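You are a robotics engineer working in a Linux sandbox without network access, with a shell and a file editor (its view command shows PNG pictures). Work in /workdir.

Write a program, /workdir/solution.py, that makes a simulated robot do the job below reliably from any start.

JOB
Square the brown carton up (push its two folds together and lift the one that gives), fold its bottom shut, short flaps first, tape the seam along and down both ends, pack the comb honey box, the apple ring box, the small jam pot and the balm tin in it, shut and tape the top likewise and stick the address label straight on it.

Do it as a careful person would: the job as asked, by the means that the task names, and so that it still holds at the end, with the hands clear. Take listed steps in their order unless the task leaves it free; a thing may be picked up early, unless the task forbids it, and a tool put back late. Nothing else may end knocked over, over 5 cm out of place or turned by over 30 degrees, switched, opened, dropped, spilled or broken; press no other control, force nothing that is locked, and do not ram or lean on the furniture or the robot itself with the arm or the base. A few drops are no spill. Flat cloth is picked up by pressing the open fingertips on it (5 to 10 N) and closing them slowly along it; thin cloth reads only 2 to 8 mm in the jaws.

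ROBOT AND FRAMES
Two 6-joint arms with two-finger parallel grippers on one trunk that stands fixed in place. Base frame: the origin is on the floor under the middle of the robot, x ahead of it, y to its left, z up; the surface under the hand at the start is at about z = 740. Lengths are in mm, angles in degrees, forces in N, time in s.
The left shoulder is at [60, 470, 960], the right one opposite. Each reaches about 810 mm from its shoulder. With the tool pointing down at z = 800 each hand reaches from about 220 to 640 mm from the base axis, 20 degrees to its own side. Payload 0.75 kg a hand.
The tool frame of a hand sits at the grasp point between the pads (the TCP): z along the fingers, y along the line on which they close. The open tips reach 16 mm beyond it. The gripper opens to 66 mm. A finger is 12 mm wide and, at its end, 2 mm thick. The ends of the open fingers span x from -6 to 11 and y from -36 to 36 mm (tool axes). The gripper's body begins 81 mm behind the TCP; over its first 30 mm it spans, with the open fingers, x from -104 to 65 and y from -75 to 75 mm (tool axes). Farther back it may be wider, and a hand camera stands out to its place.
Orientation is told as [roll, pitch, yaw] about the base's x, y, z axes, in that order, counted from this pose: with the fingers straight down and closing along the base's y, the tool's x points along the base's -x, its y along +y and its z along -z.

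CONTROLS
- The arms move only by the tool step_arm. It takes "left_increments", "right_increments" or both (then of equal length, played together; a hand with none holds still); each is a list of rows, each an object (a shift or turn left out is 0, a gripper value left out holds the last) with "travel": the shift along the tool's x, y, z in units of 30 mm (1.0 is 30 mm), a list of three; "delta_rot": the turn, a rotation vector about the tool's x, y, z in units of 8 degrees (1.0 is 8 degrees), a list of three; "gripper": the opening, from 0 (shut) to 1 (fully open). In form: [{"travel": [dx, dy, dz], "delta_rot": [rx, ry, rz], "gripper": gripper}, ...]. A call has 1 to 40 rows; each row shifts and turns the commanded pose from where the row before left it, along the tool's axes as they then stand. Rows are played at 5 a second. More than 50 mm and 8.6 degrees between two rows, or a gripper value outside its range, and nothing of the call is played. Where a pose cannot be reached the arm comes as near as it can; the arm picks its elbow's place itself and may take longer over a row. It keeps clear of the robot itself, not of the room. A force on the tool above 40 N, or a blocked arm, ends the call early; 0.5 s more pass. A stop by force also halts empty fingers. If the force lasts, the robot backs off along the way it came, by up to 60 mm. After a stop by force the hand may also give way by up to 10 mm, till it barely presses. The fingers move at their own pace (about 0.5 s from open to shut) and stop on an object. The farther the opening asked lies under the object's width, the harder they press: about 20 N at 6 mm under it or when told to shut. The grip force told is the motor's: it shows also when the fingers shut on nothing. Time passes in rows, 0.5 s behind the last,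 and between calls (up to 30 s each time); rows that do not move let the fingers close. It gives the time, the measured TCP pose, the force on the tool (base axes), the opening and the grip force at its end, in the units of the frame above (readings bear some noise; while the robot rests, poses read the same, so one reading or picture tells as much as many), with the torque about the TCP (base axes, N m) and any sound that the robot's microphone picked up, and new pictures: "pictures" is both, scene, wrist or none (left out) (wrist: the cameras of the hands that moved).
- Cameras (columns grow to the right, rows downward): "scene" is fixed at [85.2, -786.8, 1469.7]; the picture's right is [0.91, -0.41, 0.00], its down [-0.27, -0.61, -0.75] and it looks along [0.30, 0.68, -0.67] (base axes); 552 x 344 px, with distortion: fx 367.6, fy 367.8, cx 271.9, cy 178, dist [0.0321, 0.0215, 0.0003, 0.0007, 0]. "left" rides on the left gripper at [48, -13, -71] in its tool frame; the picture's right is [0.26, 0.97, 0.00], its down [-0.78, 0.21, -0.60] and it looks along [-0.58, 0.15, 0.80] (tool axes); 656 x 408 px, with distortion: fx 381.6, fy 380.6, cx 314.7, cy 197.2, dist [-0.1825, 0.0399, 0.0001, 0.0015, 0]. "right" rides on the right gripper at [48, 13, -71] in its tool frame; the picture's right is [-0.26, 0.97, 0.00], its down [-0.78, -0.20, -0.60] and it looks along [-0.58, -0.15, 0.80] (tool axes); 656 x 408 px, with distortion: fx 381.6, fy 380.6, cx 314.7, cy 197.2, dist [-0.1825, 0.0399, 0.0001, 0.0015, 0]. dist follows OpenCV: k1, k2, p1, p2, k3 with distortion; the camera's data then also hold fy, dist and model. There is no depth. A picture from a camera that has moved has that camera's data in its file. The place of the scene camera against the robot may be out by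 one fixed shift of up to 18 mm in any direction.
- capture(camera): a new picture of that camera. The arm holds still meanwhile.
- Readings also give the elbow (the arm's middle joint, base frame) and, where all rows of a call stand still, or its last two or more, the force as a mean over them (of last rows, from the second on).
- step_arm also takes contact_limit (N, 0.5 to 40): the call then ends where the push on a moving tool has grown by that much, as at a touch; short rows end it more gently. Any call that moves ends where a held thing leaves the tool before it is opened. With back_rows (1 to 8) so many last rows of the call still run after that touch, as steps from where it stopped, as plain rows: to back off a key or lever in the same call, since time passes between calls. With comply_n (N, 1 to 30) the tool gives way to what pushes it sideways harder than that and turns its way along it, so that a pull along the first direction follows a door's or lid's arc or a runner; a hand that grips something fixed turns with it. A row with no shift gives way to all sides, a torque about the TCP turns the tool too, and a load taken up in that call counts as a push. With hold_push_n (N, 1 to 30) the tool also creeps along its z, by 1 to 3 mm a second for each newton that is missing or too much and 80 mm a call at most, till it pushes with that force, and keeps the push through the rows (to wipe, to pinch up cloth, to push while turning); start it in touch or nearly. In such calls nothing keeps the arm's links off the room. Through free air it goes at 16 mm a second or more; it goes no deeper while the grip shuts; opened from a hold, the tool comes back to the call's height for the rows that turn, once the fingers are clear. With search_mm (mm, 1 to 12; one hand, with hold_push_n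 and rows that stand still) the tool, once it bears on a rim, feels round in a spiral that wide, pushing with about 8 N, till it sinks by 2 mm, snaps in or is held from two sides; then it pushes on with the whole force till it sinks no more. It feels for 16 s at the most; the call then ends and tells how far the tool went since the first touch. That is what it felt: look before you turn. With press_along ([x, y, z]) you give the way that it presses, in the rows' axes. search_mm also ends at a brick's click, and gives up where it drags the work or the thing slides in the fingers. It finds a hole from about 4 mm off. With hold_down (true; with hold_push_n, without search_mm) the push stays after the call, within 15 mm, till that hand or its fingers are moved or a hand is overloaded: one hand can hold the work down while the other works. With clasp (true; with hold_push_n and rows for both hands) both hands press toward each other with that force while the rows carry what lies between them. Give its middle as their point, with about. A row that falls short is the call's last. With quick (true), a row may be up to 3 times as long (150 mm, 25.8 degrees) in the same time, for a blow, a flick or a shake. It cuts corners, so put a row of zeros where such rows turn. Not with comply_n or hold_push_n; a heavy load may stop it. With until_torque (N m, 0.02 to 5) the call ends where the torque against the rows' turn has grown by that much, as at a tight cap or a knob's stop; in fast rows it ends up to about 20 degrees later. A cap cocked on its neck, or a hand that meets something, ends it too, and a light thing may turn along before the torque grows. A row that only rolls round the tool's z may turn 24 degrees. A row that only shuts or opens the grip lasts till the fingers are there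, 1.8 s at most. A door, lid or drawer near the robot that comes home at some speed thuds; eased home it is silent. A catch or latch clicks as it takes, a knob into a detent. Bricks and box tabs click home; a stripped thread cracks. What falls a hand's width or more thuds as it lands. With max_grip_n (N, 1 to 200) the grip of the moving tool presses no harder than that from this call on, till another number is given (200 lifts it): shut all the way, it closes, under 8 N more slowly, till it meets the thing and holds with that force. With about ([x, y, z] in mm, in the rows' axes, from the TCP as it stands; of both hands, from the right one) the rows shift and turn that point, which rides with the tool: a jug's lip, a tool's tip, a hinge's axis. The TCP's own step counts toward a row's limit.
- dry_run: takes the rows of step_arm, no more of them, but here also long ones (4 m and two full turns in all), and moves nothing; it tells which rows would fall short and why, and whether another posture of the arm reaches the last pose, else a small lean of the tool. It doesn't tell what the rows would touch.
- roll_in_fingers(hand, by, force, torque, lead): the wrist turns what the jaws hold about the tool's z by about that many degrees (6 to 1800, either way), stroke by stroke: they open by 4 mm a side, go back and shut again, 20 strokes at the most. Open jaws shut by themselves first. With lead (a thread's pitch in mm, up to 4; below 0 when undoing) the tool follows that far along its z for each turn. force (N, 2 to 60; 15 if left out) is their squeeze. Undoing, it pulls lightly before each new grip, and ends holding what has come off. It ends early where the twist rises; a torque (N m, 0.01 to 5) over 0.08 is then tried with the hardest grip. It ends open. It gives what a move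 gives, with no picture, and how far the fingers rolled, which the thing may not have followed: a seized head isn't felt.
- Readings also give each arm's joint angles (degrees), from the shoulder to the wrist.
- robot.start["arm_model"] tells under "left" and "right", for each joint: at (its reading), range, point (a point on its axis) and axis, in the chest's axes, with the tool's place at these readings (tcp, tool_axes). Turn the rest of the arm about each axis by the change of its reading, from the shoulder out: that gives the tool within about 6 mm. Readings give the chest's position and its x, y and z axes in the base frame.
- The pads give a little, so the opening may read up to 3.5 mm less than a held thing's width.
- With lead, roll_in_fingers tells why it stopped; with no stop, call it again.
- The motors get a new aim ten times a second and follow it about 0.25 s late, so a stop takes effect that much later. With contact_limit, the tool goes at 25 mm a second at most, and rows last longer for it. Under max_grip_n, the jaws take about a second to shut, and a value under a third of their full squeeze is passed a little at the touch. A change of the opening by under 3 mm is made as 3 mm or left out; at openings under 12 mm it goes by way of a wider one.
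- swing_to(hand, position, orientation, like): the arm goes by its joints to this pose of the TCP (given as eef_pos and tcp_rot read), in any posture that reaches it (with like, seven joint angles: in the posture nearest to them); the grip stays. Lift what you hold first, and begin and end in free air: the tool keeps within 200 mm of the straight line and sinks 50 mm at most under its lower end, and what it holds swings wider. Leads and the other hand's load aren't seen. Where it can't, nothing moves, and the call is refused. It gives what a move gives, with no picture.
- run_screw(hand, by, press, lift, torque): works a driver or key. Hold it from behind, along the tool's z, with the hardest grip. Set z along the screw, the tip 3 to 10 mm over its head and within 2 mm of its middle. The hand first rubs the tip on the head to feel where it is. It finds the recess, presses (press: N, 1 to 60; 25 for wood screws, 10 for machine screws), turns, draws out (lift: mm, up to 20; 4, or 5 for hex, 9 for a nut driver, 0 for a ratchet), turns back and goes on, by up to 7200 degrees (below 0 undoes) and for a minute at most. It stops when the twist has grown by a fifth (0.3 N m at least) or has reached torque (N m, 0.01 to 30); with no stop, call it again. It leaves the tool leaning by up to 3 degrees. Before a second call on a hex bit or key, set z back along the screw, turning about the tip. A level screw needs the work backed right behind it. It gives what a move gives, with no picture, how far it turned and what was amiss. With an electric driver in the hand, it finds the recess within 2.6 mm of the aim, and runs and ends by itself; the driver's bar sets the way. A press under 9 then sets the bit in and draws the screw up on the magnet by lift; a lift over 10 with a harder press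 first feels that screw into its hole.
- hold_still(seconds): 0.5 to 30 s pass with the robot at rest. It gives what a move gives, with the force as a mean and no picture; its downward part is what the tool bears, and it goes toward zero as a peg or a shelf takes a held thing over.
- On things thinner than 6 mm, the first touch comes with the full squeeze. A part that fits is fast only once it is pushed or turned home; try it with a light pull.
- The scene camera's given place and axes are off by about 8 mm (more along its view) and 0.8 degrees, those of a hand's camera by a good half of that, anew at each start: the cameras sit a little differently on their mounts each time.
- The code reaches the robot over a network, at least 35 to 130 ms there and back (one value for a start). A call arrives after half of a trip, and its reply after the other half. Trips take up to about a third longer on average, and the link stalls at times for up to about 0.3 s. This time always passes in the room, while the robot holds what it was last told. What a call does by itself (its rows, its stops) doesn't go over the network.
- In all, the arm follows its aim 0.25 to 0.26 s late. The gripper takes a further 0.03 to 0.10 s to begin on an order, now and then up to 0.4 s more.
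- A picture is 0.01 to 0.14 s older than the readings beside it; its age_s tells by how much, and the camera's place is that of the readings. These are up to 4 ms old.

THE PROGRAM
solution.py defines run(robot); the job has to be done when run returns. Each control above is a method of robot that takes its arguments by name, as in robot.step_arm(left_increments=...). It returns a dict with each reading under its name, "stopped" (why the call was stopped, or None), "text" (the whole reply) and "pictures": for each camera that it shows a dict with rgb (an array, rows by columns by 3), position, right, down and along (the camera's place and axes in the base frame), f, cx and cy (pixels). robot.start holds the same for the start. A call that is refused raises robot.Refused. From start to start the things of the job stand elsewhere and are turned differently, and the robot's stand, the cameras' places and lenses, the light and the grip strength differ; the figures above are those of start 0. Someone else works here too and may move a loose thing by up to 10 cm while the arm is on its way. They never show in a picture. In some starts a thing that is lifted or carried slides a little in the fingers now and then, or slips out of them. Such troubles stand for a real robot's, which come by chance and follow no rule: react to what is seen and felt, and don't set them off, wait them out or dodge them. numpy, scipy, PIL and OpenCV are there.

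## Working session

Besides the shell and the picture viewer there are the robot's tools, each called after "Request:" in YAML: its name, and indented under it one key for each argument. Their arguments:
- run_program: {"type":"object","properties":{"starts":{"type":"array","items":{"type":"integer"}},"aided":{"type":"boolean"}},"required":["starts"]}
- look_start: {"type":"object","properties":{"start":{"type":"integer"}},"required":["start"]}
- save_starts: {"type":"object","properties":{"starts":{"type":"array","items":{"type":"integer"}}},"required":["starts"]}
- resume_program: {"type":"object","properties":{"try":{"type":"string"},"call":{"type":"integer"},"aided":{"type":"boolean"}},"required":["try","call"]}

Start 0 reads:
clock: 0.0
left_eef_pos: [339.3, 102.6, 1011.0]
left_tcp_rot: [0.6, 0.5, -0.1]
left_ft_force: [-0.2, 0.5, 0.5]
left_moment: [0.04, 0.0, -0.02]
left_grip_width: 66.0
left_grasp_force: 0.0
left_joint angles: [52.8, 21.3, 0.0, 70.1, 0.0, 89.4, 52.7]
left_elbow: [158.9, 339.1, 1218.1]
right_eef_pos: [353.9, -222.0, 977.7]
right_tcp_rot: [-0.4, 0.4, 0.0]
right_ft_force: [-0.3, -0.3, 0.0]
right_moment: [0.02, -0.05, 0.01]
right_grip_width: 66.0
right_grasp_force: 0.0
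right_joint angles: [40.2, 7.0, 0.0, 97.1, 0.0, 76.5, 40.1]
right_elbow: [133.1, -408.0, 1250.2]
chest position: [-0.0, 0.1, 959.9]
chest axes: [[1.0, -0.0002, 0.0], [0.0002, 1.0, 0.0], [0.0, 0.0, 1.0]]
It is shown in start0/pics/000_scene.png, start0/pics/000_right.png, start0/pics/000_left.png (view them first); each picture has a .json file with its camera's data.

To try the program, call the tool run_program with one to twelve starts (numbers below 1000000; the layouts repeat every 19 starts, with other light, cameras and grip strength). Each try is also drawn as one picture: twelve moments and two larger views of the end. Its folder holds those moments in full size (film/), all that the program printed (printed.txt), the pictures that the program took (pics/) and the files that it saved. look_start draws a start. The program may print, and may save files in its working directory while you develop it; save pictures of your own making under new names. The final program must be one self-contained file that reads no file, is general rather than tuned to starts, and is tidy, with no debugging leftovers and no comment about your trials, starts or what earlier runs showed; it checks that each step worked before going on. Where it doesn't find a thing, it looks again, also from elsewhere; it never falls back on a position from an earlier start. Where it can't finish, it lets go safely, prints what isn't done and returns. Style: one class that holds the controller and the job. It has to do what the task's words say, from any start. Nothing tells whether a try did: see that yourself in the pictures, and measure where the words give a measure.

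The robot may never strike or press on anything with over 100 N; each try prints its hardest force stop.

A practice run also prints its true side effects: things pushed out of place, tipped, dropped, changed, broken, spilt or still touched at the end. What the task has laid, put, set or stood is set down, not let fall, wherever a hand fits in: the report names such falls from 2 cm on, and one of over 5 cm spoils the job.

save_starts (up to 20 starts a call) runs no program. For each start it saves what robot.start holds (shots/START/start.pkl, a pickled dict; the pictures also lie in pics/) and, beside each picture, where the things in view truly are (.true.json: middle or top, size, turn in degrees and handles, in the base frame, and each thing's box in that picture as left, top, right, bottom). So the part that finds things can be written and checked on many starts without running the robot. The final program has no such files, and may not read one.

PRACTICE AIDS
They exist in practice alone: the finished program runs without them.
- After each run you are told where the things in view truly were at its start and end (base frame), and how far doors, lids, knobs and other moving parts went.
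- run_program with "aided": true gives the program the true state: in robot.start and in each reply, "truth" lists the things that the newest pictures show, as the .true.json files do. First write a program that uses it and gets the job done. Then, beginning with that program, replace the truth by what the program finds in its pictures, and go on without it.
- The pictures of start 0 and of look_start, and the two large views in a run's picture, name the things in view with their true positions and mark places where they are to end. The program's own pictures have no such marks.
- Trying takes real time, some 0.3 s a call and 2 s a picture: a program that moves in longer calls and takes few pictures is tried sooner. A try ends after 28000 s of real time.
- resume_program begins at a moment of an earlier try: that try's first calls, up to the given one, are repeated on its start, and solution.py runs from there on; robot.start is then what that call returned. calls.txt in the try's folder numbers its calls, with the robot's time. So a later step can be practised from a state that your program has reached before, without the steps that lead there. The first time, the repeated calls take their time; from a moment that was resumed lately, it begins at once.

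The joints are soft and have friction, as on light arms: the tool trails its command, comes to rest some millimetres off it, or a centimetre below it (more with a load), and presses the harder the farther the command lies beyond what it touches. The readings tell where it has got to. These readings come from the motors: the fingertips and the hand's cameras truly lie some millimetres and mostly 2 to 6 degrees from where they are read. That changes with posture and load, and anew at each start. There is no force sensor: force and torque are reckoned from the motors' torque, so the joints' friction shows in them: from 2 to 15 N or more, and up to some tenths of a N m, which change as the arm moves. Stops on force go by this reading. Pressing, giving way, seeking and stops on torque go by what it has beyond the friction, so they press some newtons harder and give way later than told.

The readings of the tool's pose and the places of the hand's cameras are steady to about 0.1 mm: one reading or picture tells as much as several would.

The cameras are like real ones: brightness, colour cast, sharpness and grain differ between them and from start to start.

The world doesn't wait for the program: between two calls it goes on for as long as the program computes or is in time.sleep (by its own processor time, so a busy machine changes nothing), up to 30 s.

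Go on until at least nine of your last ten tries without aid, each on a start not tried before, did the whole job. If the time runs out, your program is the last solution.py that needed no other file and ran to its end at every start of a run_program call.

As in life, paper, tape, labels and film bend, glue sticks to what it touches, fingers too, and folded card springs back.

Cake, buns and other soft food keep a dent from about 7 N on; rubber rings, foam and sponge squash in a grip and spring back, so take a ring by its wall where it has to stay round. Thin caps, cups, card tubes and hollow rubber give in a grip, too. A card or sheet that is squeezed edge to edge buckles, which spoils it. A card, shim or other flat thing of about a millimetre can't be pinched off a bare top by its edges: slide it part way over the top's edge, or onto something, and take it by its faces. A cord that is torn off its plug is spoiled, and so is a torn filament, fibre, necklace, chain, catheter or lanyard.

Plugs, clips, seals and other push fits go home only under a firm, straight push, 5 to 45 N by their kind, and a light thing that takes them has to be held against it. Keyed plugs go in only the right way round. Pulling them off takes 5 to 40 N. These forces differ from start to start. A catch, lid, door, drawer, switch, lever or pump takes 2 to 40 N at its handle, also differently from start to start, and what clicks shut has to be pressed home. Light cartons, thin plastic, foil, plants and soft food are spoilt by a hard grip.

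```bash
cd /workdir; ls -laR . | head -50; nproc; free -g; python3 -c "import sys, numpy, scipy, cv2; print(sys.version, numpy.__version__, scipy.__version__, cv2.__version__)"
```

```text
.:
total 16
drwxr-xr-x  4 agent agent 4096 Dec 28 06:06 .
drwxr-xr-x 22 root  root  4096 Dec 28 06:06 ..
drwxr-xr-x  2 agent agent 4096 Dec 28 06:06 pics
drwxr-xr-x  3 agent agent 4096 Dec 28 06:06 start0

./pics:
total 8
drwxr-xr-x 2 agent agent 4096 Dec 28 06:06 .
drwxr-xr-x 4 agent agent 4096 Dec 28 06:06 ..

./start0:
total 12
drwxr-xr-x 3 agent agent 4096 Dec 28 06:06 .
drwxr-xr-x 4 agent agent 4096 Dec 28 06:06 ..
drwxr-xr-x 2 agent agent 4096 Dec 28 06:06 pics

./start0/pics:
total 1036
drwxr-xr-x 2 agent agent   4096 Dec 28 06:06 .
drwxr-xr-x 3 agent agent   4096 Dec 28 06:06 ..
-rw-r--r-- 1 agent agent    273 Jan  1  1970 000_left.json
-rw-r--r-- 1 agent agent 329078 Jan  1  1970 000_left.png
-rw-r--r-- 1 agent agent    276 Jan  1  1970 000_right.json
-rw-r--r-- 1 agent agent 384765 Jan  1  1970 000_right.png
-rw-r--r-- 1 agent agent    272 Jan  1  1970 000_scene.json
-rw-r--r-- 1 agent agent 320303 Jan  1  1970 000_scene.png
2
               total        used        free      shared  buff/cache   available
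Mem:               3           0           3           0           0           3
Swap:              0           0           0
3.13.15 (main, Aug  5 2026, 12:25:43) [GCC 15.3.0] 2.3.5 1.16.1 4.12.0
```

View /workdir/start0/pics/000_scene.png

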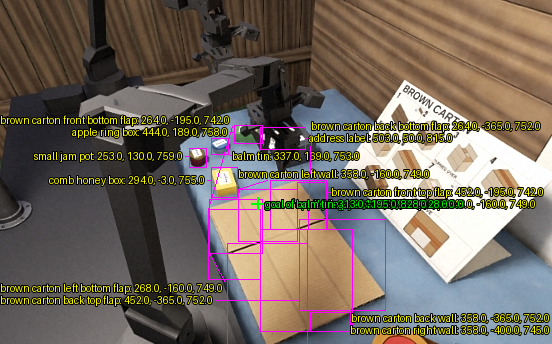

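View /workdir/start0/pics/000_right.png

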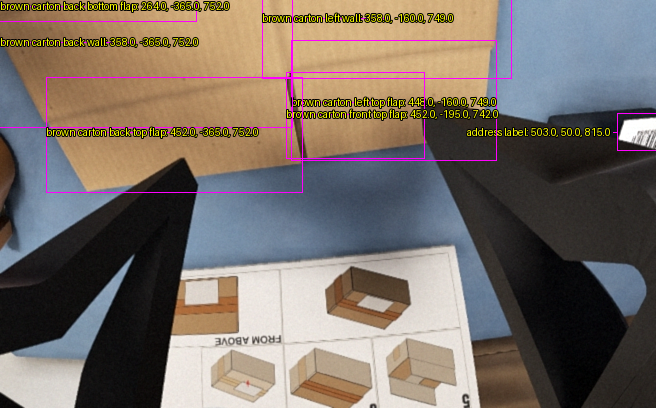

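View /workdir/start0/pics/000_left.png

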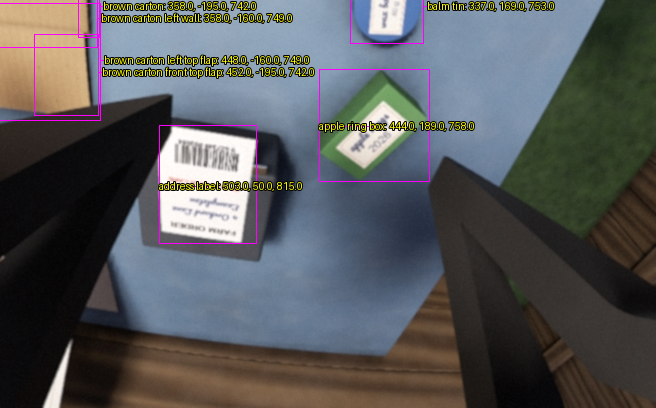

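Request:
save_starts:
  starts: [0,1,2,3,4,5,6,7,8,9,10,11,12,13,14,15,16,17,18]

```text
shots/0: start.pkl, pics/000_scene.true.json, pics/000_right.true.json, pics/000_left.true.json
shots/1: start.pkl, pics/000_scene.true.json, pics/000_right.true.json, pics/000_left.true.json
shots/2: start.pkl, pics/000_scene.true.json, pics/000_right.true.json, pics/000_left.true.json
shots/3: start.pkl, pics/000_scene.true.json, pics/000_right.true.json, pics/000_left.true.json
shots/4: start.pkl, pics/000_scene.true.json, pics/000_right.true.json, pics/000_left.true.json
shots/5: start.pkl, pics/000_scene.true.json, pics/000_right.true.json, pics/000_left.true.json
shots/6: start.pkl, pics/000_scene.true.json, pics/000_right.true.json, pics/000_left.true.json
shots/7: start.pkl, pics/000_scene.true.json, pics/000_right.true.json, pics/000_left.true.json
shots/8: start.pkl, pics/000_scene.true.json, pics/000_right.true.json, pics/000_left.true.json
shots/9: start.pkl, pics/000_scene.true.json, pics/000_right.true.json, pics/000_left.true.json
shots/10: start.pkl, pics/000_scene.true.json, pics/000_right.true.json, pics/000_left.true.json
shots/11: start.pkl, pics/000_scene.true.json, pics/000_right.true.json, pics/000_left.true.json
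shots/12: start.pkl, pics/000_scene.true.json, pics/000_right.true.json, pics/000_left.true.json
shots/13: start.pkl, pics/000_scene.true.json, pics/000_right.true.json, pics/000_left.true.json
shots/14: start.pkl, pics/000_scene.true.json, pics/000_right.true.json, pics/000_left.true.json
shots/15: start.pkl, pics/000_scene.true.json, pics/000_right.true.json, pics/000_left.true.json
shots/16: start.pkl, pics/000_scene.true.json, pics/000_right.true.json, pics/000_left.true.json
shots/17: start.pkl, pics/000_scene.true.json, pics/000_right.true.json, pics/000_left.true.json
shots/18: start.pkl, pics/000_scene.true.json, pics/000_right.true.json, pics/000_left.true.json
```

```bash
cd /workdir; cat start0/pics/*.json; echo; ls -R shots | head -40
```

```text
{"position": [291.3, 89.1, 1082.0], "right": [-0.2538, 0.9672, 0.0132], "down": [0.7806, 0.1967, 0.5933], "along": [0.5712, 0.1608, -0.8049], "f": 381.6, "cx": 314.7, "cy": 197.2, "fy": 380.6, "dist": [-0.1825, 0.0399, 0.0001, 0.0015, 0], "model": "radial", "age_s": 0.094}{"position": [306.5, -208.9, 1048.2], "right": [0.2561, 0.9667, -0.0075], "down": [0.7797, -0.2019, 0.5927], "along": [0.5714, -0.1576, -0.8054], "f": 381.6, "cx": 314.7, "cy": 197.2, "fy": 380.6, "dist": [-0.1825, 0.0399, 0.0001, 0.0015, 0], "model": "radial", "age_s": 0.07}{"position": [85.2, -786.8, 1469.7], "right": [0.9133, -0.4072, 0.0], "down": [-0.2715, -0.609, -0.7453], "along": [0.3035, 0.6807, -0.6667], "f": 367.6, "cx": 271.9, "cy": 178.0, "fy": 367.8, "dist": [0.0321, 0.0215, 0.0003, 0.0007, 0], "model": "radial", "age_s": 0.073}
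shots:
0
1
10
11
12
13
14
15
16
17
18
2
3
4
5
6
7
8
9

shots/0:
pics
start.pkl

shots/0/pics:
000_left.json
000_left.png
000_left.true.json
000_right.json
000_right.png
000_right.true.json
000_scene.json
000_scene.png
000_scene.true.json

shots/1:
pics
start.pkl
```

```bash
cd /workdir; cat shots/0/pics/000_scene.true.json; echo; cat shots/0/pics/000_right.true.json | head -c 1500; echo; python3 -c "
import pickle
d=pickle.load(open('shots/0/start.pkl','rb'))
for k,v in d.items():
    if k=='pictures':
        for c,p in v.items(): print(c,{a:(b if a!='rgb' else b.shape) for a,b in p.items()})
    else: print(k,repr(v))
"
```

```text
{"time_s": 0.0, "things": [{"name": "brown carton", "centre": [358.0, -195.0, 742.0], "size": [240.0, 101.0, 4.0], "yaw": -90.0, "tilt": 0, "foot_top_z": [740.0, 743.0]}, {"name": "comb honey box", "centre": [294.0, -3.0, 755.0], "size": [85.0, 56.0, 30.0], "yaw": -97.0, "tilt": 0, "foot_top_z": [740.0, 770.0], "box": [211, 167, 237, 197]}, {"name": "brown carton inside", "top": [313.0, -195.0, 828.0], "size": [228.0, 158.0], "yaw": -90.0}, {"name": "apple ring box", "centre": [444.0, 189.0, 758.0], "size": [88.0, 52.0, 36.0], "yaw": 153.0, "tilt": 0, "foot_top_z": [740.0, 776.0], "box": [234, 125, 262, 143]}, {"name": "small jam pot", "centre": [253.0, 130.0, 759.0], "size": [48.0, 48.0, 39.0], "yaw": -90.0, "tilt": 0, "foot_top_z": [740.0, 779.0], "box": [189, 148, 206, 167]}, {"name": "balm tin", "centre": [337.0, 169.0, 753.0], "size": [54.0, 54.0, 26.0], "yaw": -168.0, "tilt": 0, "foot_top_z": [740.0, 766.0], "box": [211, 138, 228, 154]}, {"name": "address label", "centre": [503.0, 50.0, 815.0], "size": [76.0, 114.0, 0.0], "yaw": -90.0, "tilt": 0, "foot_top_z": [814.0, 816.0], "box": [260, 127, 305, 149]}, {"name": "brown carton left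 wall", "centre": [358.0, -160.0, 749.0], "moves": "turns", "axis": [-1.0, 0.0, 0.0], "pivot": [358.0, -245.0, 750.0], "now": 2.0, "shut_open": [90.0, 0.0], "box": [238, 189, 297, 241]}, {"name": "brown carton left bottom flap", "centre": [268.0, -160.0, 749.0], "handles": [[233.0, -187.0, 750.0]], "moves": "turns", "axis": [0.0, -1.0, 0.03], "pivot": [311.0, -160.0, 749.0], "now": 0.0, "shut_open": [90.0, 0.0], "box": [209, 199, 262, 253]}, {"name": "brown carton front bottom flap", "centre": [264.0, -195.0, 742.0], "handles": [[229.0, -156.0, 742.0]], "moves": "turns", "axis": [0.0, 1.0, 0.0], "pivot": [307.0, -195.0, 742.0], "now": 0.0, "shut_open": [90.0, 0.0], "box": [208, 209, 260, 279]}, {"name": "brown carton left top flap", "centre": [448.0, -160.0, 749.0], "handles": [[483.0, -160.0, 749.0]], "moves": "turns", "axis": [0.0, 1.0, -0.03], "pivot": [405.0, -160.0, 749.0], "now": 0.0, "shut_open": [90.0, 0.0], "box": [270, 180, 326, 229]}, {"name": "brown carton front top flap", "centre": [452.0, -195.0, 742.0], "handles": [[487.0, -195.0, 742.0]], "moves": "turns", "axis": [0.0, -1.0, 0.0], "pivot": [409.0, -195.0, 742.0], "now": 0.0, "shut_open": [90.0, 0.0], "box": [297, 182, 327, 229]}, {"name": "brown carton back wall", "centre": [358.0, -365.0, 752.0], "moves": "turns", "axis": [-1.0, 0.0, 0.0], "pivot": [358.0, -485.0, 750.0], "now": 178.0, "shut_open": [90.0, 0.0], "box": [260, 229, 352, 331]}, {"name": "brown carton back bottom flap", "centre": [264.0, -365.0, 752.0], "handles": [[229.0, -404.0, 752.0]], "moves": "turns", "axis": [0.0, -1.0, 0.0], "pivot": [307.0, -365.0, 752.0], "now": 0.0, "shut_open": [90.0, 0.0], "box": [227, 243, 307, 348]}, {"name": "brown carton back top flap", "centre": [452.0, -365.0, 752.0], "handles": [[487.0, -365.0, 752.0]], "moves":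 "turns", "axis": [0.0, 1.0, 0.0], "pivot": [409.0, -365.0, 752.0], "now": 0.0, "shut_open": [90.0, 0.0], "box": [299, 219, 385, 310]}, {"name": "brown carton right wall", "centre": [358.0, -400.0, 745.0], "moves": "turns", "axis": [-1.0, 0.0, 0.0], "pivot": [358.0, -315.0, 743.0], "now": 2.0, "shut_open": [90.0, 0.0], "box": [310, 312, 350, 331]}]}
{"time_s": 0.0, "things": [{"name": "brown carton", "centre": [358.0, -195.0, 742.0], "size": [240.0, 101.0, 4.0], "yaw": -90.0, "tilt": 0, "foot_top_z": [740.0, 743.0]}, {"name": "comb honey box", "centre": [294.0, -3.0, 755.0], "size": [85.0, 56.0, 30.0], "yaw": -97.0, "tilt": 0, "foot_top_z": [740.0, 770.0]}, {"name": "brown carton inside", "top": [313.0, -195.0, 828.0], "size": [228.0, 158.0], "yaw": -90.0}, {"name": "apple ring box", "centre": [444.0, 189.0, 758.0], "size": [88.0, 52.0, 36.0], "yaw": 153.0, "tilt": 0, "foot_top_z": [740.0, 776.0]}, {"name": "small jam pot", "centre": [253.0, 130.0, 759.0], "size": [48.0, 48.0, 39.0], "yaw": -90.0, "tilt": 0, "foot_top_z": [740.0, 779.0]}, {"name": "balm tin", "centre": [337.0, 169.0, 753.0], "size": [54.0, 54.0, 26.0], "yaw": -168.0, "tilt": 0, "foot_top_z": [740.0, 766.0]}, {"name": "address label", "centre": [503.0, 50.0, 815.0], "size": [76.0, 114.0, 0.0], "yaw": -90.0, "tilt": 0, "foot_top_z": [814.0, 816.0], "box": [617, 113, 671, 150]}, {"name": "brown carton left wall", "centre": [358.0, -160.0, 749.0], "moves": "turns", "axis": [-1.0, 0.0, 0.0], "pivot": [358.0, -245.0, 750.0], "now": 2.0, "shut_open": [90.0, 0.0], "box": [262, -47, 511, 78]}, {"name": "brown carton left bottom flap", "centre": [268.0, -160.0, 749.0], "handles": [[233.0, -187.0, 750.0]], "moves": "turns", "axis": [0.0, -1.0, 0.03], "pivot": [311.0, -160.0, 749.0], "now": 0.0, "shut_open": [90.0,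 0.0]}, {"name": "brown carton front bottom flap", "
stopped None
text 'clock: 0.0\nleft_eef_pos: [339.3, 102.6, 1011.0]\nleft_tcp_rot: [0.6, 0.5, -0.1]\nleft_ft_force: [-0.2, 0.5, 0.5]\nleft_moment: [0.04, 0.0, -0.02]\nleft_grip_width: 66.0\nleft_grasp_force: 0.0\nleft_joint angles: [52.8, 21.3, 0.0, 70.1, 0.0, 89.4, 52.7]\nleft_elbow: [158.9, 339.1, 1218.1]\nright_eef_pos: [353.9, -222.0, 977.7]\nright_tcp_rot: [-0.4, 0.4, 0.0]\nright_ft_force: [-0.3, -0.3, 0.0]\nright_moment: [0.02, -0.05, 0.01]\nright_grip_width: 66.0\nright_grasp_force: 0.0\nright_joint angles: [40.2, 7.0, 0.0, 97.1, 0.0, 76.5, 40.1]\nright_elbow: [133.1, -408.0, 1250.2]\nchest position: [-0.0, 0.1, 959.9]\nchest axes: [[1.0, -0.0002, 0.0], [0.0002, 1.0, 0.0], [0.0, 0.0, 1.0]]'
clock 0.0
left_eef_pos [339.3, 102.6, 1011.0]
left_tcp_rot [0.6, 0.5, -0.1]
left_ft_force [-0.2, 0.5, 0.5]
left_moment [0.04, 0.0, -0.02]
left_grip_width 66.0
left_grasp_force 0.0
left_joint angles [52.8, 21.3, 0.0, 70.1, 0.0, 89.4, 52.7]
left_elbow [158.9, 339.1, 1218.1]
right_eef_pos [353.9, -222.0, 977.7]
right_tcp_rot [-0.4, 0.4, 0.0]
right_ft_force [-0.3, -0.3, 0.0]
right_moment [0.02, -0.05, 0.01]
right_grip_width 66.0
right_grasp_force 0.0
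right_joint angles [40.2, 7.0, 0.0, 97.1, 0.0, 76.5, 40.1]
right_elbow [133.1, -408.0, 1250.2]
chest position [-0.0, 0.1, 959.9]
chest axes [[1.0, -0.0002, 0.0], [0.0002, 1.0, 0.0], [0.0, 0.0, 1.0]]
scene {'position': array([  85.2, -786.8, 1469.7]), 'right': array([ 0.9133, -0.4072,  0.    ]), 'down': array([-0.2715, -0.609 , -0.7453]), 'along': array([ 0.3035,  0.6807, -0.6667]), 'f': 367.6, 'cx': 271.9, 'cy': 178.0, 'fy': 367.8, 'dist': array([0.0321, 0.0215, 0.0003, 0.0007, 0.    ]), 'model': 'radial', 'age_s': 0.073, 'rgb': (344, 552, 3)}
right {'position': array([ 306.5, -208.9, 1048.2]), 'right': array([ 0.2561,  0.9667, -0.0075]), 'down': array([ 0.7797, -0.2019,  0.5927]), 'along': array([ 0.5714, -0.1576, -0.8054]), 'f': 381.6, 'cx': 314.7, 'cy': 197.2, 'fy': 380.6, 'dist': array([-1.825e-01,  3.990e-02,  1.000e-04,  1.500e-03,  0.000e+00]), 'model': 'radial', 'age_s': 0.07, 'rgb': (408, 656, 3)}
left {'position': array([ 291.3,   89.1, 1082. ]), 'right': array([-0.2538,  0.9672,  0.0132]), 'down': array([0.7806, 0.1967, 0.5933]), 'along': array([ 0.5712,  0.1608, -0.8049]), 'f': 381.6, 'cx': 314.7, 'cy': 197.2, 'fy': 380.6, 'dist': array([-1.825e-01,  3.990e-02,  1.000e-04,  1.500e-03,  0.000e+00]), 'model': 'radial', 'age_s': 0.094, 'rgb': (408, 656, 3)}
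arm_model {'left': {'at': [52.76, 21.25, 0.0, 70.13, 0.02, 89.44, 52.66], 'range': [[-175.0, 175.0], [-104.0, 70.0], [0.0, 0.0], [2.0, 178.0], [-175.0, 175.0], [-105.0, 126.0], [-175.0, 175.0]], 'point': [[60.0, 470.0, -48.0], [60.0, 470.0, 0.0], [60.0, 470.0, 0.0], [159.4, 339.2, 258.0], [280.4, 180.1, 253.2], [340.9, 100.5, 250.8], [339.9, 101.7, 146.0]], 'axis': [[0.0, 0.0, -1.0], [0.7961, 0.6051, 0.0], [0.0, 0.0, 0.0], [0.7961, 0.6051, 0.0], [-0.605, 0.7959, 0.0242], [0.7961, 0.6051, -0.0003], [0.009, -0.0112, 0.9999]], 'slides': [False, False, False, False, False, False, False], 'tcp': [339.2, 102.7, 51.0], 'tool_axes': [[-1.0, 0.0009, 0.0082], [0.001, 0.9999, 0.0112], [-0.0082, 0.0112, -0.9999]]}, 'right': {'at': [40.15, 7.03, 0.0, 97.05, -0.01, 76.5, 40.05], 'range': [[-175.0, 175.0], [-104.0, 70.0], [0.0, 0.0], [2.0, 178.0], [-175.0, 175.0], [-105.0, 126.0], [-175.0, 175.0]], 'point': [[60.0, -470.0, -48.1], [60.0, -470.0, 0.0], [60.0, -470.0, 0.0], [133.2, -408.2, 290.5], [281.5, -283.1, 241.8], [355.7, -220.6, 217.5], [354.8, -221.3, 112.7]], 'axis': [[0.0, 0.0, 1.0], [-0.6448, 0.7643, 0.0], [0.0, 0.0, 0.0], [-0.6448, 0.7643, 0.0], [0.7414, 0.6254, -0.2433], [-0.6449, 0.7643, -0.0002], [-0.0077, -0.0068, -0.9999]], 'slides': [False, False, False, False, False, False, False], 'tcp': [354.2, -221.9, 17.7], 'tool_axes': [[-1.0, -0.001, 0.0069], [-0.0011, 1.0, -0.0068], [-0.0069, -0.0068, -1.0]]}}
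```

```bash
cd /workdir; mkdir -p v; python3 -c "
from PIL import Image
ims=[Image.open(f'shots/{i}/pics/000_scene.png') for i in range(19)]
print([im.size for im in ims])
W,H=ims[0].size
for k,rg in enumerate([range(0,9),range(9,19)]):
    o=Image.new('RGB',(W*3,H*((len(rg)+2)//3)))
    for j,i in enumerate(rg): o.paste(ims[i].resize((W,H)),((j%3)*W,(j//3)*H))
    o.save(f'v/all{k}.png')
ims[0].resize((W*3,H*3),Image.LANCZOS).save('v/s0.png')
"
```

```text
[(552, 344), (552, 344), (552, 344), (552, 344), (552, 344), (552, 344), (552, 344), (552, 344), (552, 344), (552, 344), (552, 344), (552, 344), (552, 344), (552, 344), (552, 344), (552, 344), (552, 344), (552, 344), (552, 344)]
```

View /workdir/v/s0.png

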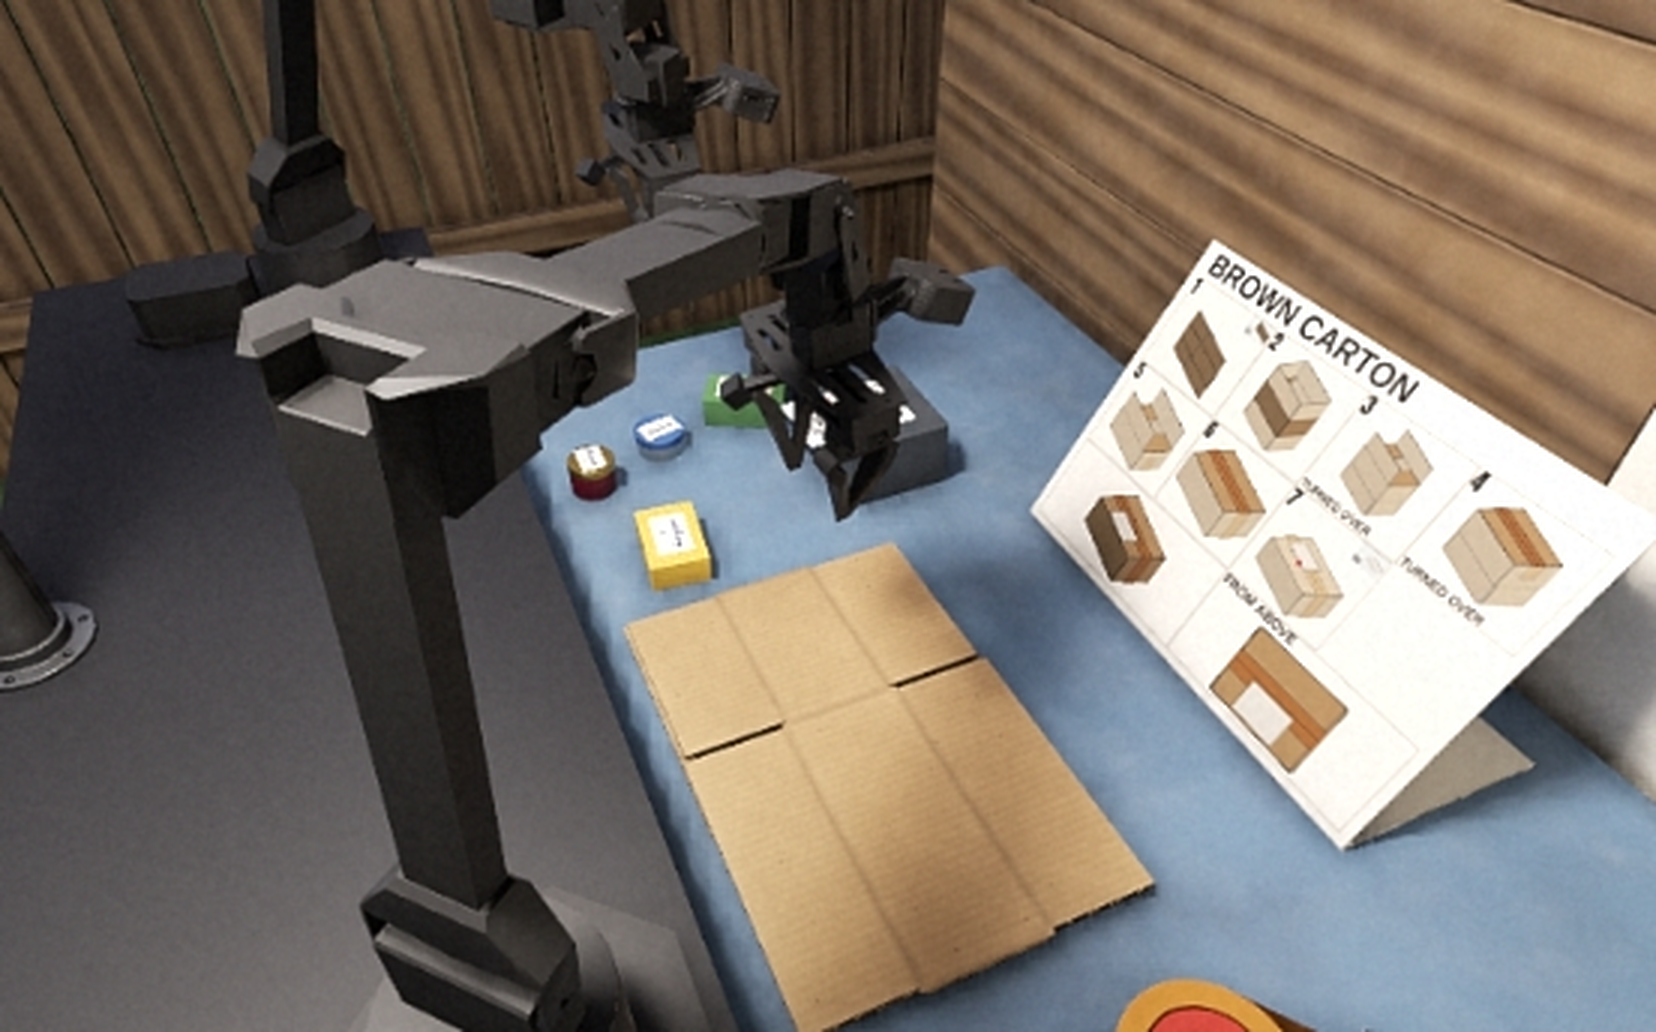

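View /workdir/v/all0.png

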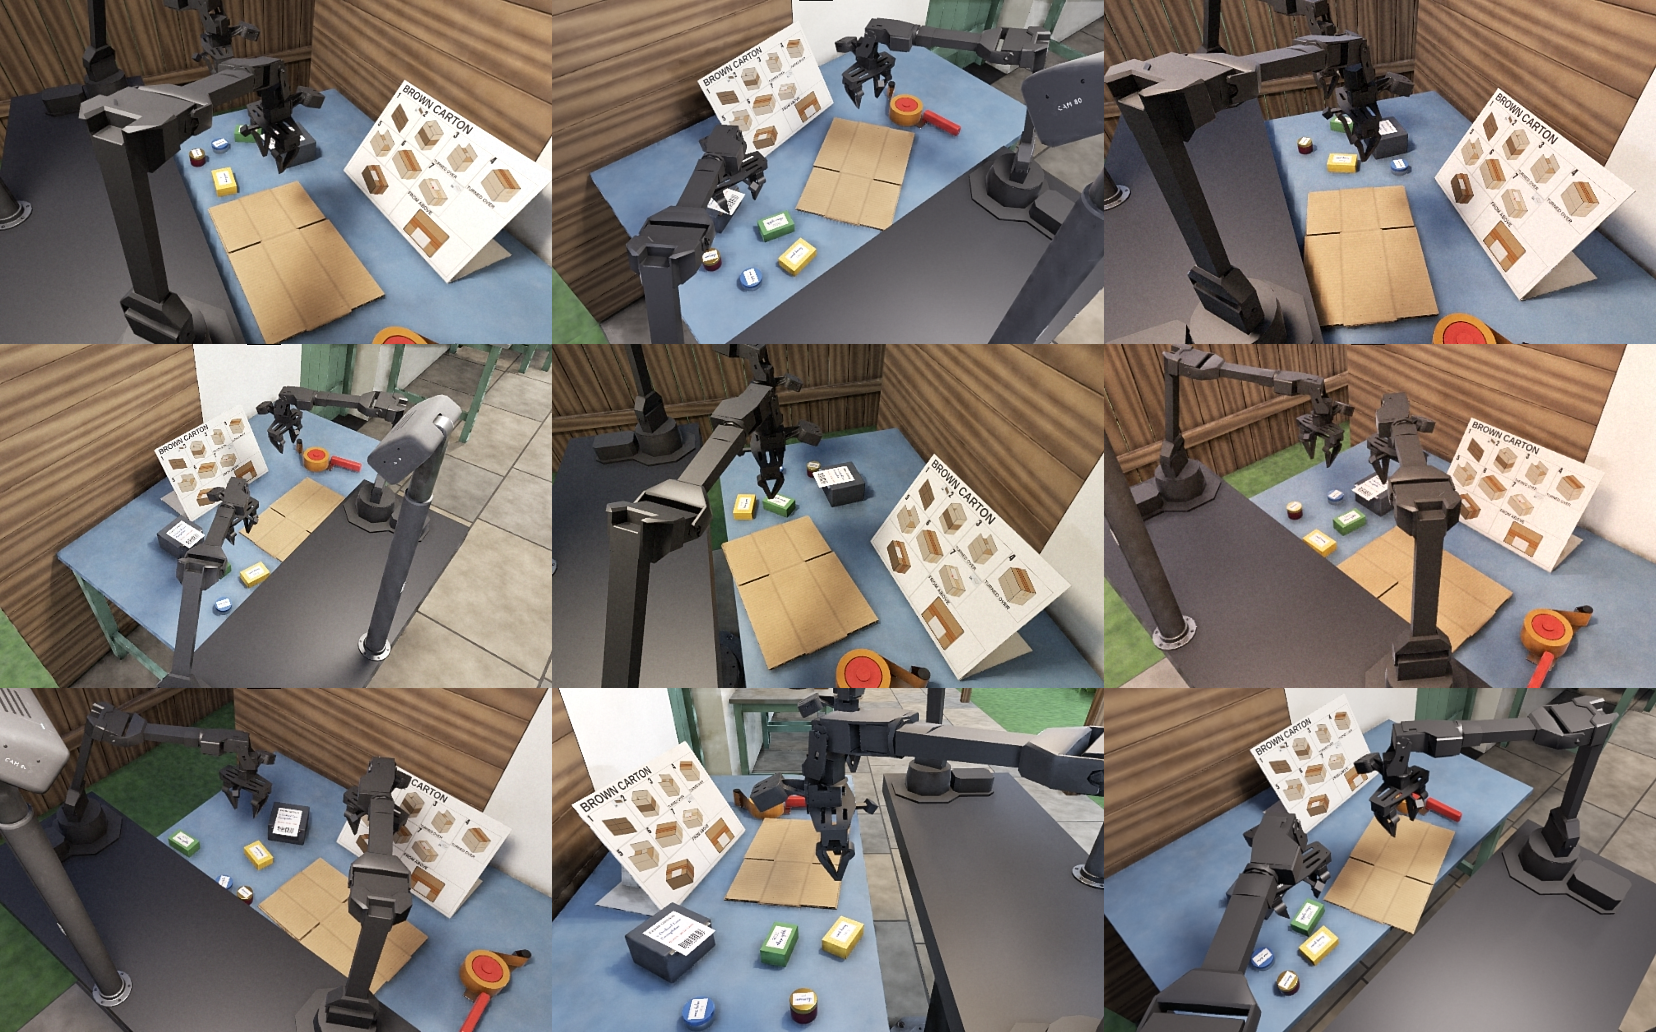

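View /workdir/v/all1.png

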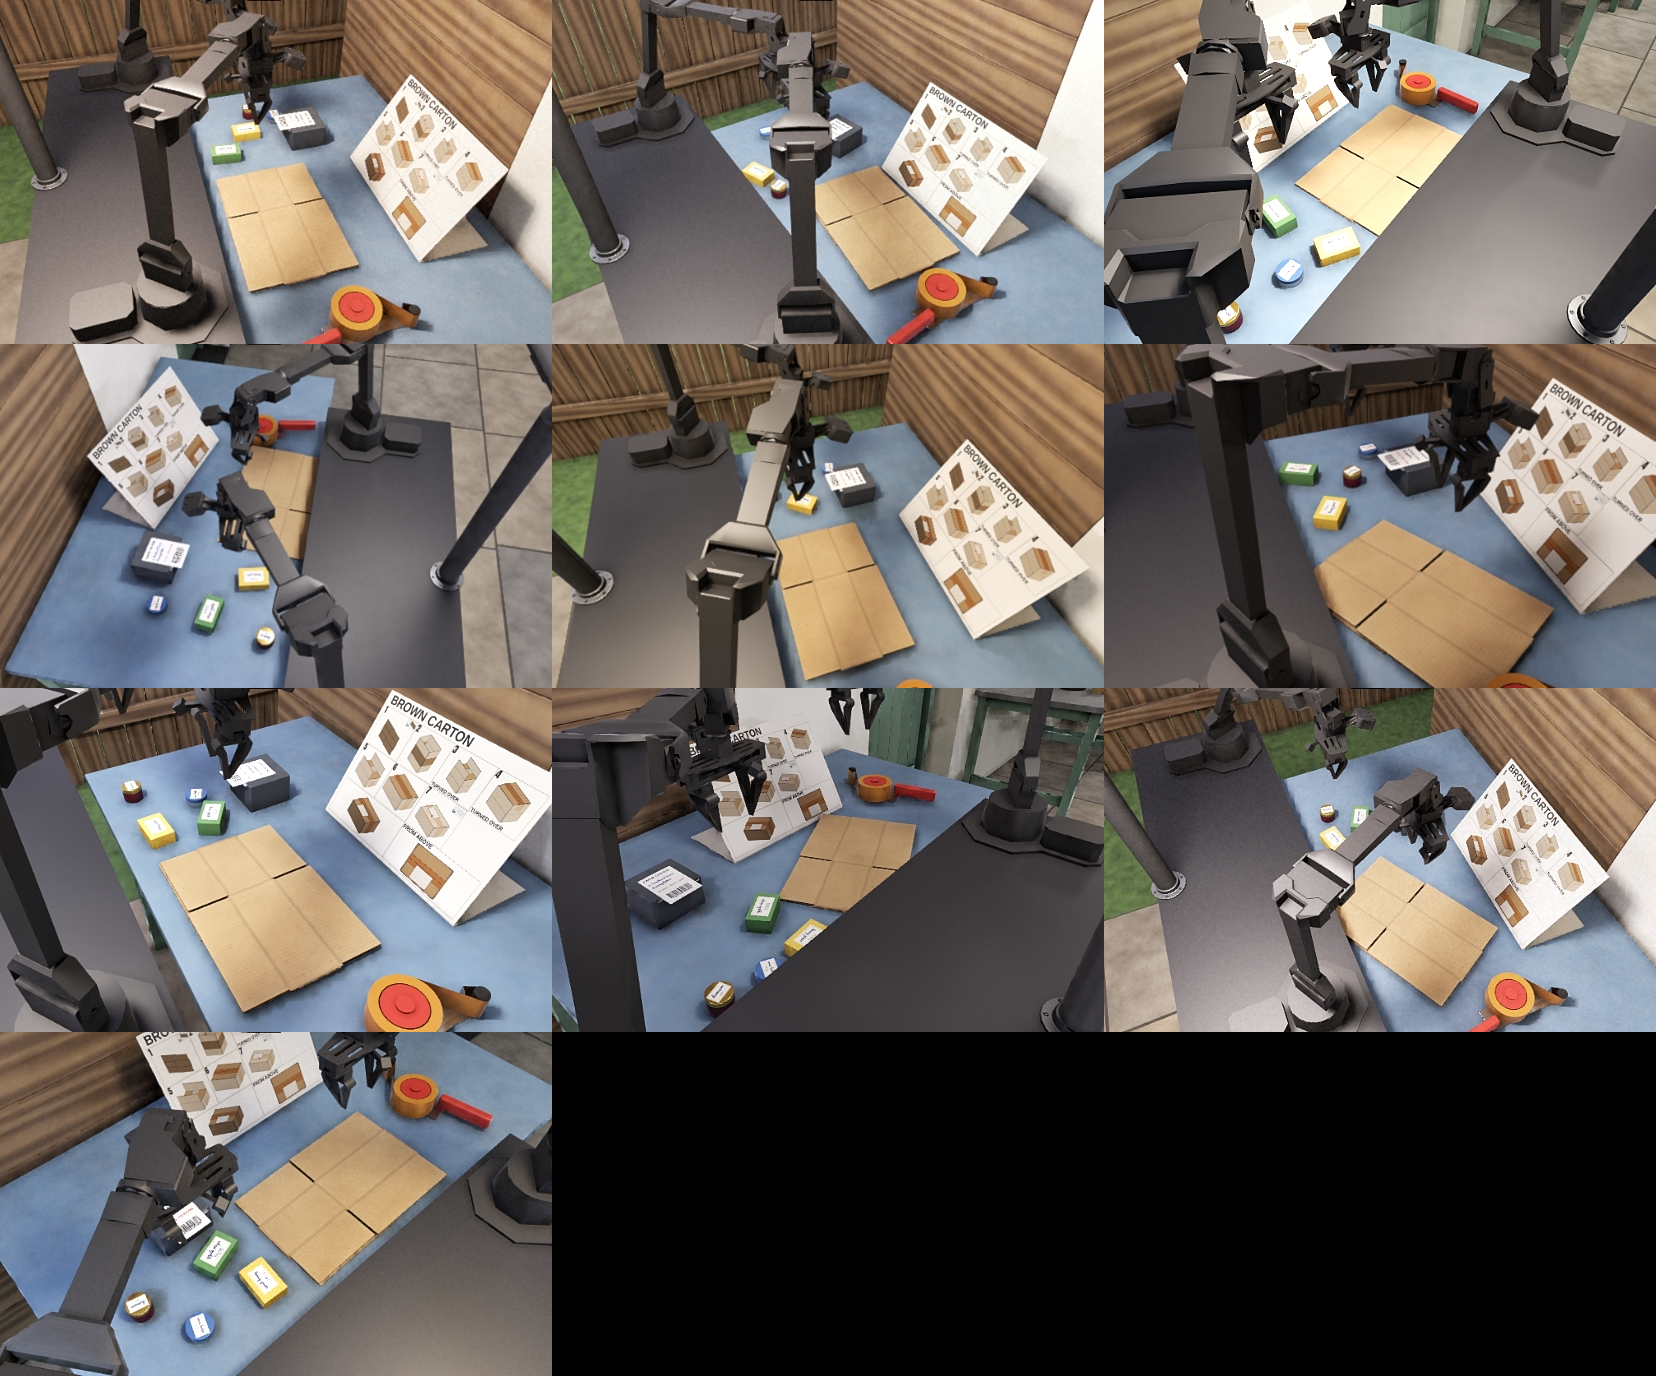

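```bash
cd /workdir; python3 -c "
import json,pickle
for i in range(19):
    T={}
    for c in ['scene','left','right']:
        for t in json.load(open(f'shots/{i}/pics/000_{c}.true.json'))['things']: T[t['name']]=t
    d=pickle.load(open(f'shots/{i}/start.pkl','rb'))
    print('==',i,d['left_eef_pos'],d['right_eef_pos'],d['chest position'],d['arm_model']['left']['point'][1], d['pictures']['scene']['position'])
    for n,t in T.items():
        if 'moves' in t: continue
        print('  ',n,t.get('centre',t.get('top')),t['size'],t['yaw'],t.get('tilt'),t.get('handles',''))
" | cut -c1-200 | head -120
```

```text
== 0 [339.3, 102.6, 1011.0] [353.9, -222.0, 977.7] [-0.0, 0.1, 959.9] [60.0, 470.0, 0.0] [  85.2 -786.8 1469.7]
   brown carton [358.0, -195.0, 742.0] [240.0, 101.0, 4.0] -90.0 0 
   comb honey box [294.0, -3.0, 755.0] [85.0, 56.0, 30.0] -97.0 0 
   brown carton inside [313.0, -195.0, 828.0] [228.0, 158.0] -90.0 None 
   apple ring box [444.0, 189.0, 758.0] [88.0, 52.0, 36.0] 153.0 0 
   small jam pot [253.0, 130.0, 759.0] [48.0, 48.0, 39.0] -90.0 0 
   balm tin [337.0, 169.0, 753.0] [54.0, 54.0, 26.0] -168.0 0 
   address label [503.0, 50.0, 815.0] [76.0, 114.0, 0.0] -90.0 0 
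== 1 [392.4, 144.0, 953.1] [434.5, -287.3, 1012.5] [0.1, 0.1, 959.9] [60.0, 470.0, 0.0] [-263.2  413.4 1771.2]
   brown carton [384.0, -203.0, 742.0] [240.0, 101.0, 4.0] -56.0 0 
   comb honey box [293.0, 64.0, 755.0] [85.0, 56.0, 30.0] -79.0 0 
   brown carton inside [347.0, -228.0, 828.0] [228.0, 158.0] -56.0 None 
   apple ring box [407.0, 52.0, 758.0] [88.0, 52.0, 36.0] -104.0 0 
   small jam pot [423.0, 242.0, 759.0] [48.0, 48.0, 39.0] 70.0 0 
   balm tin [315.0, 192.0, 753.0] [54.0, 54.0, 26.0] 165.0 0 
   address label [541.0, 137.0, 815.0] [76.0, 114.0, 0.0] -61.0 0 
   label feeder [564.0, 150.0, 777.0] [120.0, 118.0, 75.0] -61.0 0 
== 2 [345.8, 75.2, 992.6] [340.8, -242.5, 1001.1] [-0.1, -0.0, 960.0] [60.0, 470.0, 0.0] [ 161.2 -823.2 1416.9]
   brown carton [347.0, -190.0, 742.0] [240.0, 101.0, 4.0] -105.0 0 
   comb honey box [372.0, 44.0, 755.0] [85.0, 56.0, 30.0] -25.0 0 
   brown carton inside [304.0, -179.0, 828.0] [228.0, 158.0] -105.0 None 
   apple ring box [443.0, 258.0, 758.0] [88.0, 52.0, 36.0] 139.0 0 
   small jam pot [284.0, 171.0, 759.0] [48.0, 48.0, 39.0] -126.0 0 
   balm tin [526.0, -35.0, 753.0] [54.0, 54.0, 26.0] -96.0 0 
   address label [503.0, 100.0, 815.0] [76.0, 114.0, 0.0] -90.0 0 
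   label feeder [529.0, 100.0, 777.0] [120.0, 118.0, 75.0] -90.0 0 
== 3 [289.4, -15.9, 951.2] [387.5, -379.3, 1033.3] [-0.0, 0.0, 959.9] [60.0, 470.0, 0.0] [-394.8  699.9 2021.5]
   brown carton [294.0, -265.0, 742.0] [240.0, 101.0, 4.0] -94.0 0 
   comb honey box [256.0, -34.0, 755.0] [85.0, 56.0, 30.0] -109.0 0 
   brown carton inside [250.0, -262.0, 828.0] [228.0, 158.0] -94.0 None 
   apple ring box [384.0, 16.0, 758.0] [88.0, 52.0, 36.0] -4.0 0 
   small jam pot [450.0, 108.0, 759.0] [48.0, 48.0, 39.0] -10.0 0 
   balm tin [256.0, 122.0, 753.0] [54.0, 54.0, 26.0] -121.0 0 
   address label [530.0, 12.0, 815.0] [76.0, 114.0, 0.0] -90.0 0 
   label feeder [556.0, 12.0, 777.0] [120.0, 118.0, 75.0] -90.0 0 
   leaflet [686.0, -302.0, 873.0] [420.0, 193.0, 265.0] -96.0 0 
== 4 [380.9, 265.5, 979.9] [349.7, -53.9, 1022.9] [-0.1, 0.0, 959.9] [60.0, 470.0, 0.0] [ 280.5 -698.5 1530.4]
   brown carton [353.0, -30.0, 742.0] [240.0, 101.0, 4.0] -80.0 0 
   comb honey box [284.0, 190.0, 755.0] [85.0, 56.0, 30.0] -106.0 0 
   brown carton inside [309.0, -38.0, 828.0] [228.0, 158.0] -80.0 None 
   apple ring box [388.0, 170.0, 758.0] [88.0, 52.0, 36.0] -43.0 0 
   small jam pot [535.0, 312.0, 759.0] [48.0, 48.0, 39.0] 150.0 0 
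   balm tin [410.0, 352.0, 753.0] [54.0, 54.0, 26.0] -178.0 0 
   address label [568.0, 189.0, 815.0] [76.0, 114.0, 0.0] -88.0 0 
   label feeder [594.0, 190.0, 777.0] [120.0, 118.0, 75.0] -88.0 0 
== 5 [331.0, 125.9, 992.1] [311.2, -168.6, 1060.9] [0.0, 0.1, 959.9] [60.0, 470.0, 0.0] [-344.9 -752.2 1681.3]
   brown carton [358.0, -145.0, 742.0] [240.0, 101.0, 4.0] -90.0 0 
   comb honey box [253.0, 70.0, 755.0] [85.0, 56.0, 30.0] -87.0 0 
   brown carton inside [313.0, -145.0, 828.0] [228.0, 158.0] -90.0 None 
   apple ring box [380.0, 79.0, 758.0] [88.0, 52.0, 36.0] 174.0 0 
   small jam pot [292.0, 238.0, 759.0] [48.0, 48.0, 39.0] 8.0 0 
   balm tin [435.0, 207.0, 753.0] [54.0, 54.0, 26.0] -171.0 0 
   address label [503.0, 100.0, 815.0] [76.0, 114.0, 0.0] -90.0 0 
   label feeder [529.0, 100.0, 777.0] [120.0, 118.0, 75.0] -90.0 0 
== 6 [346.2, 72.6, 975.6] [399.0, -273.1, 1064.4] [0.2, 0.1, 960.0] [60.0, 470.0, 0.0] [-337.9 -595.5 1880.1]
   brown carton [360.0, -194.0, 742.0] [240.0, 101.0, 4.0] -96.0 0 
   comb honey box [378.0, 58.0, 755.0] [85.0, 56.0, 30.0] -106.0 0 
   brown carton inside [315.0, -189.0, 828.0] [228.0, 158.0] -96.0 None 
   apple ring box [258.0, 269.0, 758.0] [88.0, 52.0, 36.0] 93.0 0 
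   small jam pot [231.0, -19.0, 759.0] [48.0, 48.0, 39.0] -93.0 0 
   balm tin [225.0, 62.0, 753.0] [54.0, 54.0, 26.0] 27.0 0 
   address label [506.0, 46.0, 815.0] [76.0, 114.0, 0.0] -61.0 0 
   label feeder [529.0, 58.0, 777.0] [120.0, 118.0, 75.0] -61.0 0 
== 7 [363.9, 206.8, 1018.9] [318.2, -156.0, 1045.5] [0.1, -0.0, 959.9] [60.0, 470.0, 0.0] [ 385.7  742.  1371.5]
   brown carton [470.0, -139.0, 742.0] [240.0, 101.0, 4.0] -98.0 0 
   comb honey box [339.0, 100.0, 755.0] [85.0, 56.0, 30.0] -120.0 0 
   brown carton inside [425.0, -133.0, 828.0] [228.0, 158.0] -98.0 None 
   apple ring box [471.0, 123.0, 758.0] [88.0, 52.0, 36.0] 76.0 0 
   small jam pot [416.0, 277.0, 759.0] [48.0, 48.0, 39.0] 4.0 0 
   balm tin [597.0, 286.0, 753.0] [54.0, 54.0, 26.0] -86.0 0 
   address label [659.0, 148.0, 815.0] [76.0, 114.0, 0.0] -121.0 0 
   label feeder [681.0, 134.0, 777.0] [120.0, 118.0, 75.0] -121.0 0 
== 8 [334.3, 116.9, 1016.7] [318.6, -154.6, 1041.7] [0.1, -0.1, 960.0] [60.0, 470.0, 0.0] [ -48.5  294.7 1604.6]
   brown carton [375.0, -170.0, 742.0] [240.0, 101.0, 4.0] -70.0 0 
   comb honey box [359.0, 90.0, 755.0] [85.0, 56.0, 30.0] -89.0 0 
   brown carton inside [333.0, -185.0, 828.0] [228.0, 158.0] -70.0 None 
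   apple ring box [442.0, 56.0, 758.0] [88.0, 52.0, 36.0] -71.0 0 
   small jam pot [336.0, 205.0, 759.0] [48.0, 48.0, 39.0] 107.0 0 
   balm tin [434.0, 209.0, 753.0] [54.0, 54.0, 26.0] 89.0 0 
   address label [570.0, 88.0, 815.0] [76.0, 114.0, 0.0] -68.0 0 
   label feeder [594.0, 98.0, 777.0] [120.0, 118.0, 75.0] -68.0 0 
== 9 [332.6, 121.2, 1013.3] [309.1, -173.3, 1066.2] [0.0, 0.0, 960.1] [60.0, 470.0, 0.0] [  104.8 -1038.4  1657.8]
   brown carton [358.0, -145.0, 742.0] [240.0, 101.0, 4.0] -90.0 0 
   comb honey box [360.0, 163.0, 755.0] [85.0, 56.0, 30.0] 179.0 0 
   brown carton inside [313.0, -145.0, 828.0] [228.0, 158.0] -90.0 None 
   apple ring box [274.0, 66.0, 758.0] [88.0, 52.0, 36.0] -8.0 0 
   small jam pot [397.0, 267.0, 759.0] [48.0, 48.0, 39.0] 163.0 0 
   balm tin [474.0, 223.0, 753.0] [54.0, 54.0, 26.0] 88.0 0 
   address label [503.0, 100.0, 815.0] [76.0, 114.0, 0.0] -90.0 0 
   label feeder [529.0, 100.0, 777.0] [120.0, 118.0, 75.0] -90.0 0 
== 10 [331.3, 126.2, 1019.6] [271.1, -102.6, 1074.2] [-0.2, -0.1, 960.0] [60.0, 470.0, 0.0] [-178.3 -908.3 1688.8]
   brown carton [446.0, -108.0, 742.0] [240.0, 101.0, 4.0] -95.0 0 
   comb honey box [247.0, 149.0, 755.0] [85.0, 56.0, 30.0] -67.0 0 
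   brown carton inside [401.0, -104.0, 828.0] [228.0, 158.0] -95.0 None 
   apple ring box [388.0, 98.0, 758.0] [88.0, 52.0, 36.0] -163.0 0 
   small jam pot [265.0, 49.0, 759.0] [48.0, 48.0, 39.0] 26.0 0 
   balm tin [372.0, 335.0, 753.0] [54.0, 54.0, 26.0] 168.0 0 
   address label [523.0, 155.0, 815.0] [76.0, 114.0, 0.0] -78.0 0 
   label feeder [548.0, 161.0, 777.0] [120.0, 118.0, 75.0] -78.0 0 
== 11 [315.2, 162.1, 1072.2] [335.0, -114.8, 1002.5] [-0.0, -0.1, 959.8] [60.0, 470.0, 0.0] [-100.9  483.1 1483.9]
   brown carton [331.0, -119.0, 742.0] [240.0, 101.0, 4.0] -93.0 0 
   comb honey box [267.0, 84.0, 755.0] [85.0, 56.0, 30.0] -123.0 0 
   brown carton inside [287.0, -116.0, 828.0] [228.0, 158.0] -93.0 None 
   apple ring box [427.0, 95.0, 758.0] [88.0, 52.0, 36.0] -17.0 0 
   small jam pot [333.0, 320.0, 759.0] [48.0, 48.0, 39.0] 168.0 0 
   balm tin [305.0, 187.0, 753.0] [54.0, 54.0, 26.0] 92.0 0 
   address label [467.0, 247.0, 815.0] [76.0, 114.0, 0.0] -83.0 0 
   label feeder [493.0, 250.0, 777.0] [120.0, 118.0, 75.0] -83.0 0 
== 12 [337.0, 106.8, 1040.4] [374.3, -186.1, 1013.8] [-0.1, -0.1, 960.0] [60.0, 470.0, 0.0] [ 172.1  658.1 1940.5]
   brown carton [303.0, -156.0, 742.0] [240.0, 101.0, 4.0] -94.0 0 
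   comb honey box [311.0, 61.0, 755.0] [85.0, 56.0, 30.0] -167.0 0 
   brown carton inside [259.0, -153.0, 828.0] [228.0, 158.0] -94.0 None 
   apple ring box [408.0, 187.0, 758.0] [88.0, 52.0, 36.0] 83.0 0 
   small jam pot [246.0, 231.0, 759.0] [48.0, 48.0, 39.0] -7.0 0 
   balm tin [557.0, 188.0, 753.0] [54.0, 54.0, 26.0] 94.0 0 
   address label [563.0, 55.0, 815.0] [76.0, 114.0, 0.0] -92.0 0 
   leaflet [688.0, -284.0, 873.0] [420.0, 193.0, 265.0] -105.0 0 
== 13 [360.4, 272.0, 995.7] [287.4, -38.3, 1076.5] [0.0, 0.2, 960.0] [60.0, 470.0, 0.0] [ 201.2 -548.8 1586.6]
   brown carton [358.0, -45.0, 742.0] [240.0, 101.0, 4.0] -90.0 0 
   comb honey box [356.0, 192.0, 755.0] [85.0, 56.0, 30.0] -37.0 0 
```

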